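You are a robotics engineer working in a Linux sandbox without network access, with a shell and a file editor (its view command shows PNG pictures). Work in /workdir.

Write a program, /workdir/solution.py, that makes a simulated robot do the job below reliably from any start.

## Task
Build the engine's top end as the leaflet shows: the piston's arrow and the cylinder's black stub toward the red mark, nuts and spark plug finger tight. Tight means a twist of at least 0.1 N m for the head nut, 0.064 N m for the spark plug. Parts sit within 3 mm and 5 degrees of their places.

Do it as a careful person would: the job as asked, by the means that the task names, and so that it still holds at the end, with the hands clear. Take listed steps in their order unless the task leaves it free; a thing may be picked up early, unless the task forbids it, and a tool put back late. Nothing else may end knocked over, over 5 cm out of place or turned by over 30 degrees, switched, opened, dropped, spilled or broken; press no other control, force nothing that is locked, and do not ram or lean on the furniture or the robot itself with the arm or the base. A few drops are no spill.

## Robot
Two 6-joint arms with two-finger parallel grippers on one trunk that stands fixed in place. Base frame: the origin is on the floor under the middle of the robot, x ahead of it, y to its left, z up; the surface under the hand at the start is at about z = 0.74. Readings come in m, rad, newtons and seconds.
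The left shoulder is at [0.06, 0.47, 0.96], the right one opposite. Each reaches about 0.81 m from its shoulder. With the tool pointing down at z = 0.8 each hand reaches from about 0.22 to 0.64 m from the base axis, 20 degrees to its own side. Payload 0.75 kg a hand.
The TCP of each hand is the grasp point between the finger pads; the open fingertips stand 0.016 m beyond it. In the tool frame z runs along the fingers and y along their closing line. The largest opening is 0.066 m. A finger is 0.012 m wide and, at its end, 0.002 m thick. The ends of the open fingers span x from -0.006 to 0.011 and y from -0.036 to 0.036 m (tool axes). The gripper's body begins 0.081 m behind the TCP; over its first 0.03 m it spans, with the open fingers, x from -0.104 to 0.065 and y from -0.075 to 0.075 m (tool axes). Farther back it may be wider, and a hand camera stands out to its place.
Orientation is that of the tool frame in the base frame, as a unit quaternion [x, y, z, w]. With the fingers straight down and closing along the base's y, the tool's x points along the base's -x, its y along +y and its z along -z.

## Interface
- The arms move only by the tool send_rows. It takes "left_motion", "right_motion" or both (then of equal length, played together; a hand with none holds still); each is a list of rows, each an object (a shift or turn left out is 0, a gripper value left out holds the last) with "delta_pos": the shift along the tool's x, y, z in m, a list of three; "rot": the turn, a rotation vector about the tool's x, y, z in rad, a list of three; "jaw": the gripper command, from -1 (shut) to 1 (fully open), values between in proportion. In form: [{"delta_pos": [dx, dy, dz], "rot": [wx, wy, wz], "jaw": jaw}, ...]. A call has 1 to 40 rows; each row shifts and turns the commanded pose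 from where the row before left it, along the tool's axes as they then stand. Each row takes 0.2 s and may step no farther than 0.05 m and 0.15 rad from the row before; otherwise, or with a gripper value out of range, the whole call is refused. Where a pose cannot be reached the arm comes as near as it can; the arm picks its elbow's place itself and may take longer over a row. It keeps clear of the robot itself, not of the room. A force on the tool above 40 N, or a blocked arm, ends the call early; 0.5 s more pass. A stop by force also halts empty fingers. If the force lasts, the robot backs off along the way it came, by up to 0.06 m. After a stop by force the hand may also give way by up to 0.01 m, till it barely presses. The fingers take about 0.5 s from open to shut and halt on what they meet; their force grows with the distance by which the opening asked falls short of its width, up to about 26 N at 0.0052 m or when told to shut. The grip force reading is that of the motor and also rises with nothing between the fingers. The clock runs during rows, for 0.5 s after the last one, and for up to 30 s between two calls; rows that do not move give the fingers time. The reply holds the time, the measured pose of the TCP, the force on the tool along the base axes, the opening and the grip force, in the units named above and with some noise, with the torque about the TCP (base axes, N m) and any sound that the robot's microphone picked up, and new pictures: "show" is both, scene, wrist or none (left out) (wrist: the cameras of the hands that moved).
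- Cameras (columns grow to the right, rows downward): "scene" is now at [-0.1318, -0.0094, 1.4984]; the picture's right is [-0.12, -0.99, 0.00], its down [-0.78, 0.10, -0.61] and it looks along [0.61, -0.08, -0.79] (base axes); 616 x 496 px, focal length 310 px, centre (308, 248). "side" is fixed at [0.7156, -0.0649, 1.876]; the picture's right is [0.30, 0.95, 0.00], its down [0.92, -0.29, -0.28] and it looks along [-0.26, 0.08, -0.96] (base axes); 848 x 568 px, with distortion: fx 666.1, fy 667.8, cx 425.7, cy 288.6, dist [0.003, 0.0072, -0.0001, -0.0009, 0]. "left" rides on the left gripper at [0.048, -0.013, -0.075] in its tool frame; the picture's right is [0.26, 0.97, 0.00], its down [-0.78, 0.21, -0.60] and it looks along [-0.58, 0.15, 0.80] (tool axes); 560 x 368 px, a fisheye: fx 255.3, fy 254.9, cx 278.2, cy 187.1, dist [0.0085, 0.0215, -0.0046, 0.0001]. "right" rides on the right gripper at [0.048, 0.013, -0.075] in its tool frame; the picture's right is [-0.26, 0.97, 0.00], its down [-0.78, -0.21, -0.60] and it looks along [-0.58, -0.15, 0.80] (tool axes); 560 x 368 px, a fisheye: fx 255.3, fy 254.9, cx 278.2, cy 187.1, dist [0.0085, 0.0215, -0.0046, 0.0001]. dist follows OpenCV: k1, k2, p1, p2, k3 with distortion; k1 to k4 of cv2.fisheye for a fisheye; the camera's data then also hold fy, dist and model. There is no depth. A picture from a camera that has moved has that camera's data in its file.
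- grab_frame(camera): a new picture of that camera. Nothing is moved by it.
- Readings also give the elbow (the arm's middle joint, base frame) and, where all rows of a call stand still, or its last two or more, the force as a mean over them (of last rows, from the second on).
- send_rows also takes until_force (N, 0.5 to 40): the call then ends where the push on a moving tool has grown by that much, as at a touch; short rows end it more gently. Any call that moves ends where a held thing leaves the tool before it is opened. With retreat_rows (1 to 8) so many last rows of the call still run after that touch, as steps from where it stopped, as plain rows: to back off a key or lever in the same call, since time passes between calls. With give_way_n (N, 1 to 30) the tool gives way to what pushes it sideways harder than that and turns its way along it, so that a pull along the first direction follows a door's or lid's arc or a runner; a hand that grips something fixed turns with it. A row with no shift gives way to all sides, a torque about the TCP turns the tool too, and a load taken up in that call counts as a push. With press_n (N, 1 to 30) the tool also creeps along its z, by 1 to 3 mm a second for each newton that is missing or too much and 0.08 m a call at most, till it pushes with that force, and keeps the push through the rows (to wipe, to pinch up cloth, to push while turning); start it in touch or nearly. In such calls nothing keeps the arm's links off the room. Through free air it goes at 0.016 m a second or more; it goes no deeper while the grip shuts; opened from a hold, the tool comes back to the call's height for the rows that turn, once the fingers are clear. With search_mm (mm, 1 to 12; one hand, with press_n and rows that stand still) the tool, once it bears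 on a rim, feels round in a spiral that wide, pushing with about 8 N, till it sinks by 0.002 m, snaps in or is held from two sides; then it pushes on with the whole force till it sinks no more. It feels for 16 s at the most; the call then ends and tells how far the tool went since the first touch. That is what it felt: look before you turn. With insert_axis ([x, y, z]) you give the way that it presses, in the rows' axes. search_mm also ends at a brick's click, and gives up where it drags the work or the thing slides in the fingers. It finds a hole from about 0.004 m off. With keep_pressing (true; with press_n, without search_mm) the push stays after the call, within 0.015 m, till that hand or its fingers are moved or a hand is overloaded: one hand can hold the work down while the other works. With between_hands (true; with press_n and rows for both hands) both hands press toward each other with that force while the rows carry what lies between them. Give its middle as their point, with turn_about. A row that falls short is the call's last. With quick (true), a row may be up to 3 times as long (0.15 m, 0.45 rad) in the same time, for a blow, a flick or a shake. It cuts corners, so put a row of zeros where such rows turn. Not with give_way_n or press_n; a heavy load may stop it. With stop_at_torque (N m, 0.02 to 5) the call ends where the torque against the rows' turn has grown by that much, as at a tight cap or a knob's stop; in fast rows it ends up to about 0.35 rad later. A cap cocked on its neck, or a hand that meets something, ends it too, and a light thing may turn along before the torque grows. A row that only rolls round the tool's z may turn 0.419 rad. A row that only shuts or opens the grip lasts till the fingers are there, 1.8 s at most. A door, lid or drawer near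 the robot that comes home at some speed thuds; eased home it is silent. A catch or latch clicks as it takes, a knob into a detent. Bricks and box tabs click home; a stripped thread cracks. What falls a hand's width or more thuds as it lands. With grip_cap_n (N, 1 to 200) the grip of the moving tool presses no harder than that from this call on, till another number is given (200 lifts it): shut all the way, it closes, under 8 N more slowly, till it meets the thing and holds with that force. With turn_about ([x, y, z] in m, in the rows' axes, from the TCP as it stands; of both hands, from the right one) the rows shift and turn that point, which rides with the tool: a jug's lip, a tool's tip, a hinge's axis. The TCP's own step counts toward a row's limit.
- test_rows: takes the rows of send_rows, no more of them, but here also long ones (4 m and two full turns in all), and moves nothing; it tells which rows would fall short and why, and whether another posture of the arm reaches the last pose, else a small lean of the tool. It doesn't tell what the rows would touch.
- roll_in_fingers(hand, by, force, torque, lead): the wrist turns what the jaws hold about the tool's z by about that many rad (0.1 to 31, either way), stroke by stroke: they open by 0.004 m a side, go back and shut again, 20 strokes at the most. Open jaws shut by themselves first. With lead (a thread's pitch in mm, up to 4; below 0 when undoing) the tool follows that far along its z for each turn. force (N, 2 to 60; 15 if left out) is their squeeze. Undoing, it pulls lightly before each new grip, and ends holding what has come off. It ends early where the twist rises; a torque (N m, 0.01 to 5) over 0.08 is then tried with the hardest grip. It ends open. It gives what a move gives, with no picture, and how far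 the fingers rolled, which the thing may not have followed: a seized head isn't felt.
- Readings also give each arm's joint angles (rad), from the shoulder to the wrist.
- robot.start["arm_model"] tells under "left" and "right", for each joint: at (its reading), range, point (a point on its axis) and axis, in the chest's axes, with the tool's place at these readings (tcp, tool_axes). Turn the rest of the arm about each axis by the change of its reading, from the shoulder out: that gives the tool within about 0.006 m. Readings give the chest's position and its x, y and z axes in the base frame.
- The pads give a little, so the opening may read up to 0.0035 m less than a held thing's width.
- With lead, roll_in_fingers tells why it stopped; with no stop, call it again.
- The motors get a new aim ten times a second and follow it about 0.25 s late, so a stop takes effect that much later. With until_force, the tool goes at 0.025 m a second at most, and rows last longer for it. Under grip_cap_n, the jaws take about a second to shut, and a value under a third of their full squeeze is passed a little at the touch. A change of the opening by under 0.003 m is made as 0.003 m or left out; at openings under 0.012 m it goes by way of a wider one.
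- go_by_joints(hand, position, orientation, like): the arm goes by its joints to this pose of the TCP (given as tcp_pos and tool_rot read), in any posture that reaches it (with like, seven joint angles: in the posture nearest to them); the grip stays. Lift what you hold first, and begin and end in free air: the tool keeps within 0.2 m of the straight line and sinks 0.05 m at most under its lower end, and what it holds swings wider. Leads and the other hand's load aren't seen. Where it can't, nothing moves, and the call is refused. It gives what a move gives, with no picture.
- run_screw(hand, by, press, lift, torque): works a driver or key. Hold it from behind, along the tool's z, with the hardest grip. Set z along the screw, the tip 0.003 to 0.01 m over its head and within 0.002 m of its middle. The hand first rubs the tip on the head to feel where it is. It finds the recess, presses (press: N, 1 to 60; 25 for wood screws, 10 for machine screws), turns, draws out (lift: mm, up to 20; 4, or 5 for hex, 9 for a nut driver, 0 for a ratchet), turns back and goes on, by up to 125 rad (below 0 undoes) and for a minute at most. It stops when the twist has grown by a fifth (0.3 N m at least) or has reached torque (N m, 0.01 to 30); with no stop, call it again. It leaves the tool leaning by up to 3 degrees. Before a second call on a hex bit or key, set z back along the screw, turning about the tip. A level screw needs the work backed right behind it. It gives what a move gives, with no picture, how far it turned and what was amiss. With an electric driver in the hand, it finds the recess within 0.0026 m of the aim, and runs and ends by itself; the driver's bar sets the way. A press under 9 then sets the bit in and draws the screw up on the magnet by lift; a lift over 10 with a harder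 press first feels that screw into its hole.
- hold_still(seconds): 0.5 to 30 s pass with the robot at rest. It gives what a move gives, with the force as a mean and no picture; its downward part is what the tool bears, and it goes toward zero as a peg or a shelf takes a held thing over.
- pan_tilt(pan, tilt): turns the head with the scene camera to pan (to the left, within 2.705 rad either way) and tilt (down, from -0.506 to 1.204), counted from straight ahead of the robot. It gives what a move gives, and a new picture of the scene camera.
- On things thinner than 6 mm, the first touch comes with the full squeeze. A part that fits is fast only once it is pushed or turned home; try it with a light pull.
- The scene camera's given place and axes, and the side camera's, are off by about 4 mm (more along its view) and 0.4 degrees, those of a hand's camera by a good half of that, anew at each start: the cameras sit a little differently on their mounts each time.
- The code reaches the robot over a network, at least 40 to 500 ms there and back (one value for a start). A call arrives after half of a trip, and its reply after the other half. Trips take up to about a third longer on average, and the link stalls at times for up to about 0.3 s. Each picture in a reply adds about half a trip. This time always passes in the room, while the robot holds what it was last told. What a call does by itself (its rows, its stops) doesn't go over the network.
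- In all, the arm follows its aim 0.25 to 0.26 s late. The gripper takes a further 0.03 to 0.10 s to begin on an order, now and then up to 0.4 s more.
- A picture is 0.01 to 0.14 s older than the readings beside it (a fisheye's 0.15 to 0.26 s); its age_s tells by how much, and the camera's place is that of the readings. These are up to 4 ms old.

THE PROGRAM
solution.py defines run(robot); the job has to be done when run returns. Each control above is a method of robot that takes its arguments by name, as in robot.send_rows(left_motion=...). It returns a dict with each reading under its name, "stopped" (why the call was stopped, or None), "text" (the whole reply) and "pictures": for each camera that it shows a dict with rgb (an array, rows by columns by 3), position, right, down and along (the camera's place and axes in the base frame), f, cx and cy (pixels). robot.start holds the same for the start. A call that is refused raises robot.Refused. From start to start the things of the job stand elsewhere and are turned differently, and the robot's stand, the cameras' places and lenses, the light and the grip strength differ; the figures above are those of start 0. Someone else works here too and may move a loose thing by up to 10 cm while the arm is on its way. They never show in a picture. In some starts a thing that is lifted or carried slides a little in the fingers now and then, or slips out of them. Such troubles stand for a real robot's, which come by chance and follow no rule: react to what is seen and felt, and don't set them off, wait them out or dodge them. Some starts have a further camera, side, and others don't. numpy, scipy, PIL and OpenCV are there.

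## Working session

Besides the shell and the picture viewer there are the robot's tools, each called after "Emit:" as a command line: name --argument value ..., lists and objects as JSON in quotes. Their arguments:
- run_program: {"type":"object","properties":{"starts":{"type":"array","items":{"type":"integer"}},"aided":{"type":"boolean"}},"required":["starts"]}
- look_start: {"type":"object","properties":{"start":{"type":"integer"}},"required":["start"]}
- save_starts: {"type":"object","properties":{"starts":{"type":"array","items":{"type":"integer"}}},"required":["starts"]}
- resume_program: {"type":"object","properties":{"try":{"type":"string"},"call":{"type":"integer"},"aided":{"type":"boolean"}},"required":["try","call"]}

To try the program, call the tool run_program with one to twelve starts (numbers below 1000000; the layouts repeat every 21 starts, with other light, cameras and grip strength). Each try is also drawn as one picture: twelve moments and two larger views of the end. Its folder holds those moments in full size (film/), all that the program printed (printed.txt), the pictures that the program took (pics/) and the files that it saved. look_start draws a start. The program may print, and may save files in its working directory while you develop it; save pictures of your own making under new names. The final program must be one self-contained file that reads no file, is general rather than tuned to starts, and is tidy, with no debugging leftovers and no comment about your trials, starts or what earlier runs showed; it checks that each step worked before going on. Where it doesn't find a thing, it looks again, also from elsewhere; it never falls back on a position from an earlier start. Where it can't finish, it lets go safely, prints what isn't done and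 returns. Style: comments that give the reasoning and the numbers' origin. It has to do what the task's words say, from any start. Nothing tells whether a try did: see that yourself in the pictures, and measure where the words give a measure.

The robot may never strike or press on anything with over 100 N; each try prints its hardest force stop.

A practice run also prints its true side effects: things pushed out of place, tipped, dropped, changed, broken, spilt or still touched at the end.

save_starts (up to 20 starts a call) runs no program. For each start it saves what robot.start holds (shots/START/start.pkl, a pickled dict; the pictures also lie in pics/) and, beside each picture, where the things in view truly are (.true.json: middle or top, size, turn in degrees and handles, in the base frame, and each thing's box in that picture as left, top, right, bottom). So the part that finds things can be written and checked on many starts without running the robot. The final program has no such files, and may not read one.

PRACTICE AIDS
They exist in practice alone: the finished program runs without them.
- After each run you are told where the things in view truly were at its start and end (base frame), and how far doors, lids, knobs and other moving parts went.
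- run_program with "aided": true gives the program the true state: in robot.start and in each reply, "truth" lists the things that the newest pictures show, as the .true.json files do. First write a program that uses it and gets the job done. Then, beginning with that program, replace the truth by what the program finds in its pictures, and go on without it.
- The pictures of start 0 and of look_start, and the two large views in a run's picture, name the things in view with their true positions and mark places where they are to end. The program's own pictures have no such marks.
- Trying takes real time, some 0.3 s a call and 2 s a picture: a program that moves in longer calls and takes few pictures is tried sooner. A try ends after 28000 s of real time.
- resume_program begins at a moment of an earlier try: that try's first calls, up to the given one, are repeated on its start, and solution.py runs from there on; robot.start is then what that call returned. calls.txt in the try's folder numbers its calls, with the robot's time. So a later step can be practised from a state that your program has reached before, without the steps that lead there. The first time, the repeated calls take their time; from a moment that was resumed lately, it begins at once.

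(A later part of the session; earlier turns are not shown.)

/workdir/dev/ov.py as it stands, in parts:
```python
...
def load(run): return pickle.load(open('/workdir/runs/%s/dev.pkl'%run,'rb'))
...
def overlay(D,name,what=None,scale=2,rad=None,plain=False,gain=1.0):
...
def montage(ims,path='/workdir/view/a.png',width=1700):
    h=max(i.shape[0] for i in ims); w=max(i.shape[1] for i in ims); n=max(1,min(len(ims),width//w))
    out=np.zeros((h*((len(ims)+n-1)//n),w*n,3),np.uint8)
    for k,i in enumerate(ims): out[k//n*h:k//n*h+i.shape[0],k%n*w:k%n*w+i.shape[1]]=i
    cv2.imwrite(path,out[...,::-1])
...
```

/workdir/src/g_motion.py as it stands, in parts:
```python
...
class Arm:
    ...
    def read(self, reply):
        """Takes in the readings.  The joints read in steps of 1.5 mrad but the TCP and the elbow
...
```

View /workdir/view/a.png

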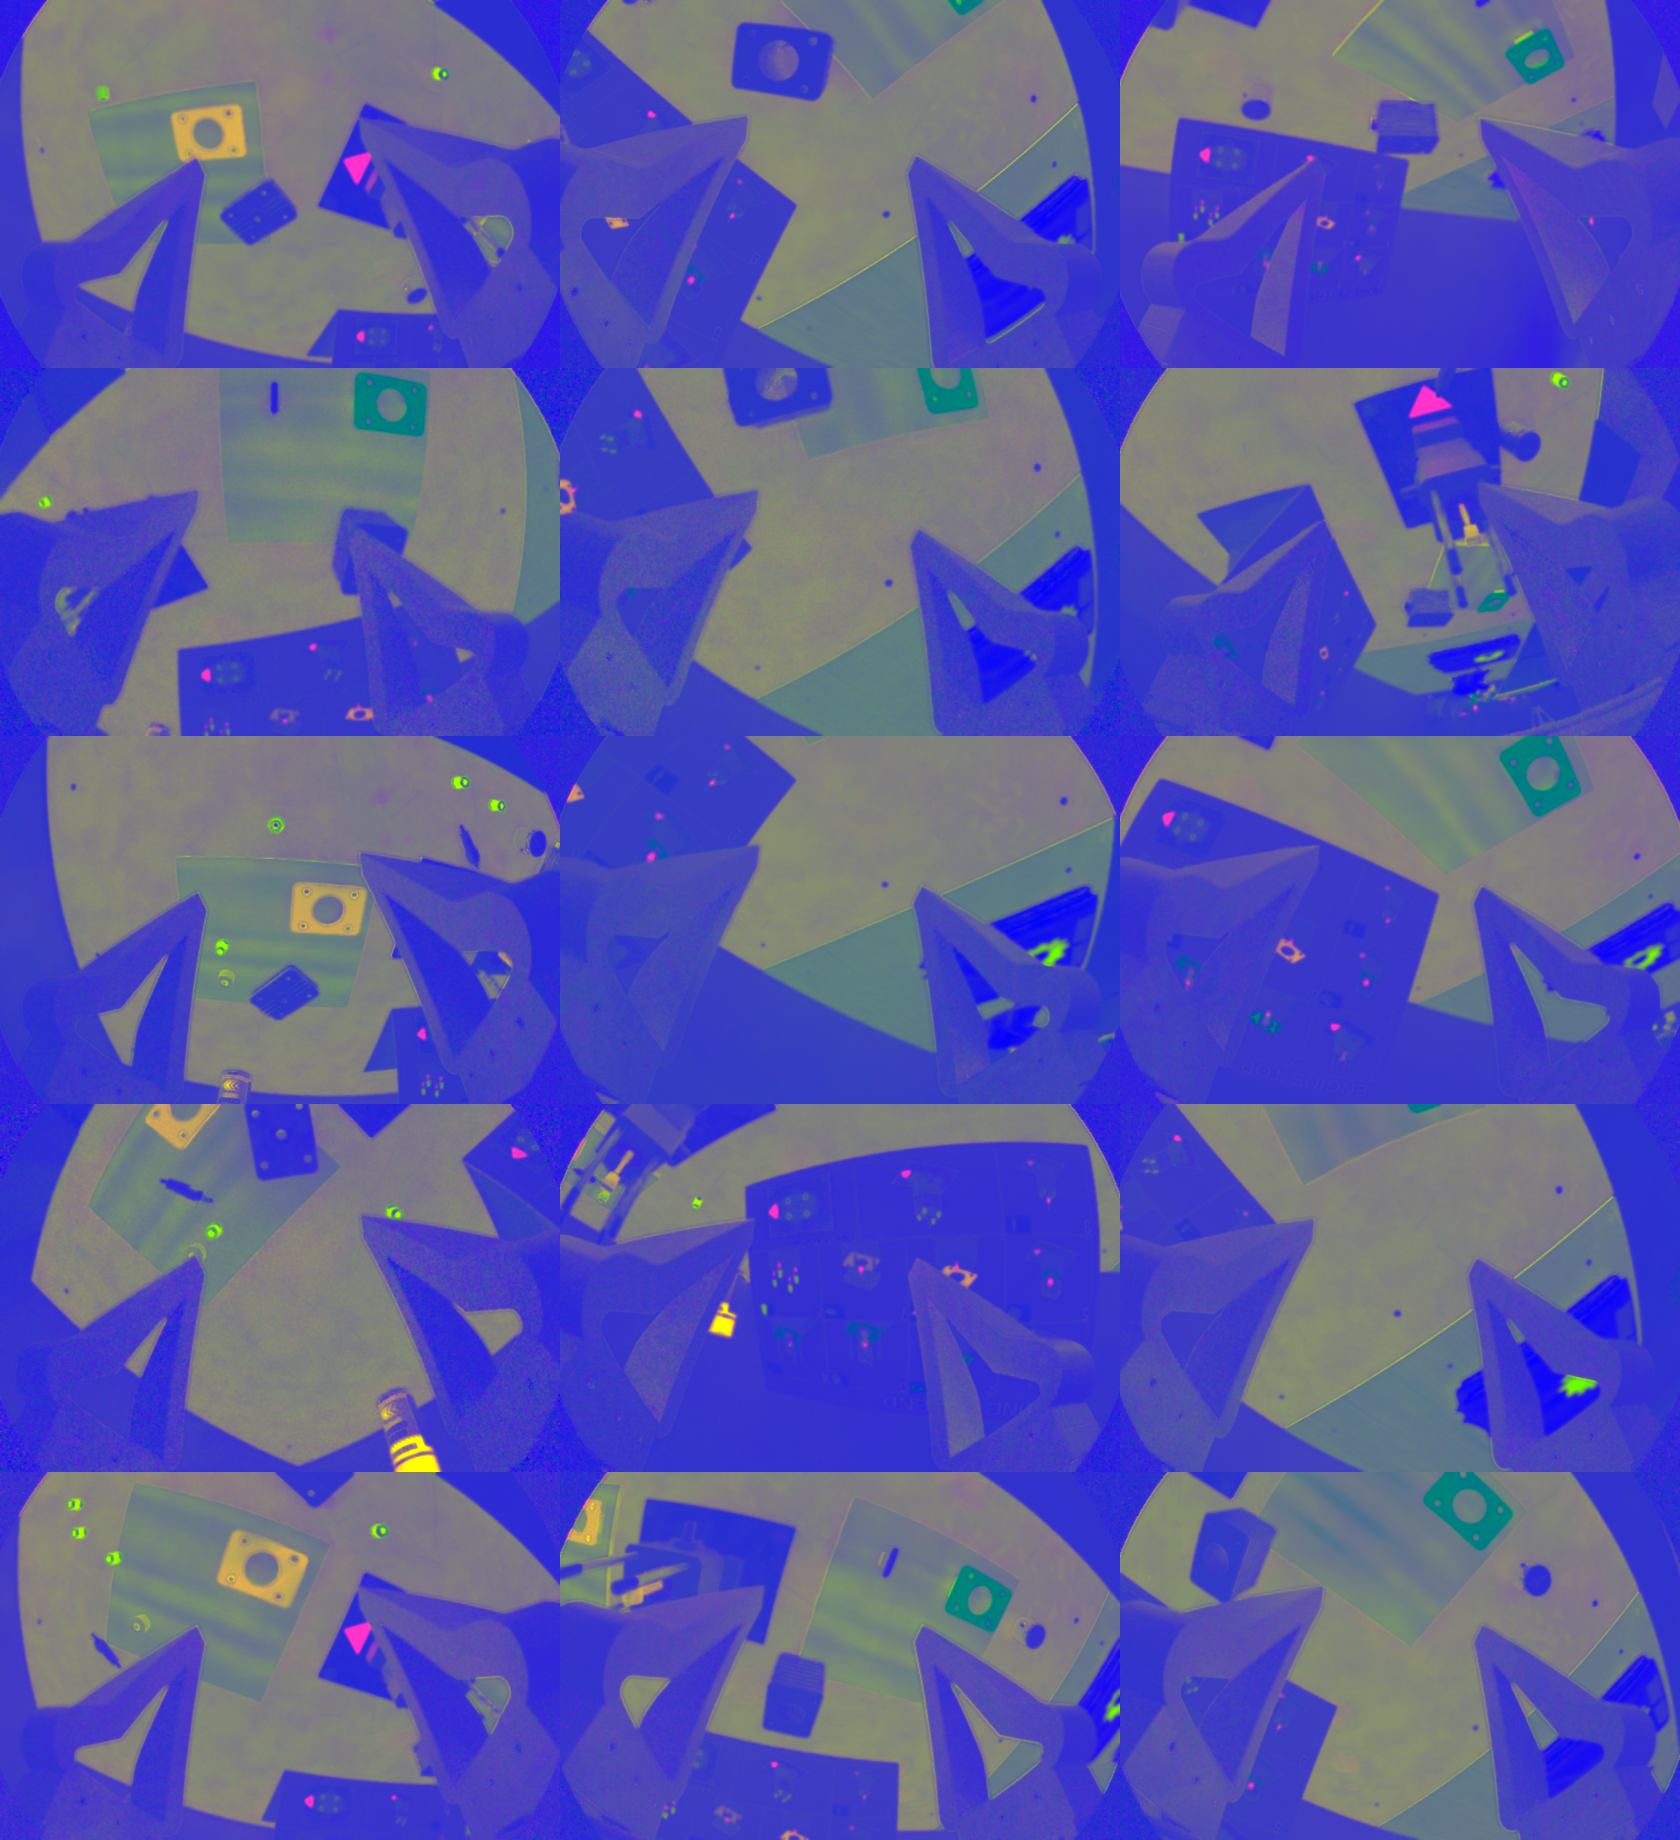

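```bash
cd /workdir; ls runs/014_start0/pics | head; python - <<'E'
exec(open('/workdir/dev/ov.py').read().split("if __name__")[0])
ims=[]
for run in (0,1,2,3,5,8):
    D=load('014_start%d'%run); nm=[k for k in D['pics'] if 'scene' in k][0]
    im=overlay(D,nm,None,2,None,True); ims.append(im[120:720,200:1040])
    seen={}
    for f in D['fits']:
        for t in f['truth'] or []:
            if not any(k in t['name'] for k in('nut','gasket','piston','pin','cylinder','plug','head')): seen[t['name']]=t
    print(run,list(seen.values()))
montage(ims)
E
python - <<'E'
import json,glob
for n in range(21):
    for f in glob.glob('/workdir/shots/%d/pics/*.true.json'%n):
        t=json.load(open(f)); t=t if isinstance(t,list) else t['things']
        for x in t:
            if 'leaf' in x['name'] or 'sheet' in x['name'] or 'instr' in x['name']: print(n,x)
E
```

```text
000_left.json
000_left.png
000_right.json
000_right.png
000_scene.json
000_scene.png
000_side.json
000_side.png
003_scene.json
003_scene.png
0 [{'name': 'top end leaflet', 'centre': [0.793, 0.208, 0.873], 'size': [0.42, 0.193, 0.265], 'yaw': -83.0, 'tilt': 0, 'foot_top_z': [0.74, 1.005]}, {'name': 'lid', 'centre': [0.878, -0.345, 0.893], 'size': [0.066, 0.066, 0.046], 'yaw': -80.0, 'tilt': 0, 'foot_top_z': [0.87, 0.916]}, {'name': 'brake cleaner can', 'centre': [0.878, -0.345, 0.821], 'size': [0.066, 0.066, 0.162], 'yaw': -80.0, 'tilt': 0, 'foot_top_z': [0.74, 0.901]}]
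1 [{'name': 'top end leaflet', 'centre': [0.752, 0.123, 0.873], 'size': [0.42, 0.193, 0.265], 'yaw': -100.0, 'tilt': 0, 'foot_top_z': [0.74, 1.005]}, {'name': 'lid', 'centre': [0.878, -0.345, 0.893], 'size': [0.066, 0.066, 0.046], 'yaw': -80.0, 'tilt': 0, 'foot_top_z': [0.87, 0.916]}, {'name': 'brake cleaner can', 'centre': [0.878, -0.345, 0.821], 'size': [0.066, 0.066, 0.162], 'yaw': -80.0, 'tilt': 0, 'foot_top_z': [0.74, 0.901]}, {'name': 'folded blue t-shirt', 'centre': [0.48, 0.804, 0.769], 'size': [0.286, 0.372, 0.02], 'yaw': -89.0, 'tilt': 0, 'foot_top_z': [0.756, 0.781]}]
2 [{'name': 'top end leaflet', 'centre': [0.807, 0.119, 0.873], 'size': [0.42, 0.193, 0.265], 'yaw': -85.0, 'tilt': 0, 'foot_top_z': [0.74, 1.005]}, {'name': 'lid', 'centre': [0.978, -0.345, 0.893], 'size': [0.066, 0.066, 0.046], 'yaw': -80.0, 'tilt': 0, 'foot_top_z': [0.87, 0.916]}, {'name': 'brake cleaner can', 'centre': [0.978, -0.345, 0.821], 'size': [0.066, 0.066, 0.162], 'yaw': -80.0, 'tilt': 0, 'foot_top_z': [0.74, 0.901]}]
3 [{'name': 'folded blue t-shirt', 'centre': [0.538, 0.745, 0.749], 'size': [0.286, 0.372, 0.02], 'yaw': -91.0, 'tilt': 0, 'foot_top_z': [0.736, 0.762]}, {'name': 'top end leaflet', 'centre': [0.768, 0.094, 0.873], 'size': [0.42, 0.193, 0.265], 'yaw': -91.0, 'tilt': 0, 'foot_top_z': [0.74, 1.005]}, {'name': 'lid', 'centre': [0.928, -0.395, 0.893], 'size': [0.066, 0.066, 0.046], 'yaw': -80.0, 'tilt': 0, 'foot_top_z': [0.87, 0.916]}, {'name': 'brake cleaner can', 'centre': [0.928, -0.395, 0.821], 'size': [0.066, 0.066, 0.162], 'yaw': -80.0, 'tilt': 0, 'foot_top_z': [0.74, 0.901]}]
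5 [{'name': 'top end leaflet', 'centre': [0.797, 0.102, 0.873], 'size': [0.42, 0.193, 0.265], 'yaw': -85.0, 'tilt': 0, 'foot_top_z': [0.74, 1.005]}, {'name': 'lid', 'centre': [0.878, -0.345, 0.893], 'size': [0.066, 0.066, 0.046], 'yaw': -80.0, 'tilt': 0, 'foot_top_z': [0.87, 0.916]}, {'name': 'brake cleaner can', 'centre': [0.878, -0.345, 0.821], 'size': [0.066, 0.066, 0.162], 'yaw': -80.0, 'tilt': 0, 'foot_top_z': [0.74, 0.901]}, {'name': 'folded blue t-shirt', 'centre': [0.48, 0.804, 0.769], 'size': [0.286, 0.372, 0.02], 'yaw': -89.0, 'tilt': 0, 'foot_top_z': [0.756, 0.781]}]
8 [{'name': 'folded blue t-shirt', 'centre': [0.488, 0.695, 0.749], 'size': [0.286, 0.372, 0.02], 'yaw': -91.0, 'tilt': 0, 'foot_top_z': [0.736, 0.762]}, {'name': 'top end leaflet', 'centre': [0.752, 0.056, 0.873], 'size': [0.42, 0.193, 0.265], 'yaw': -96.0, 'tilt': 0, 'foot_top_z': [0.74, 1.005]}, {'name': 'lid', 'centre': [0.878, -0.445, 0.893], 'size': [0.066, 0.066, 0.046], 'yaw': -80.0, 'tilt': 0, 'foot_top_z': [0.87, 0.916]}, {'name': 'brake cleaner can', 'centre': [0.878, -0.445, 0.821], 'size': [0.066, 0.066, 0.162], 'yaw': -80.0, 'tilt': 0, 'foot_top_z': [0.74, 0.901]}]
```

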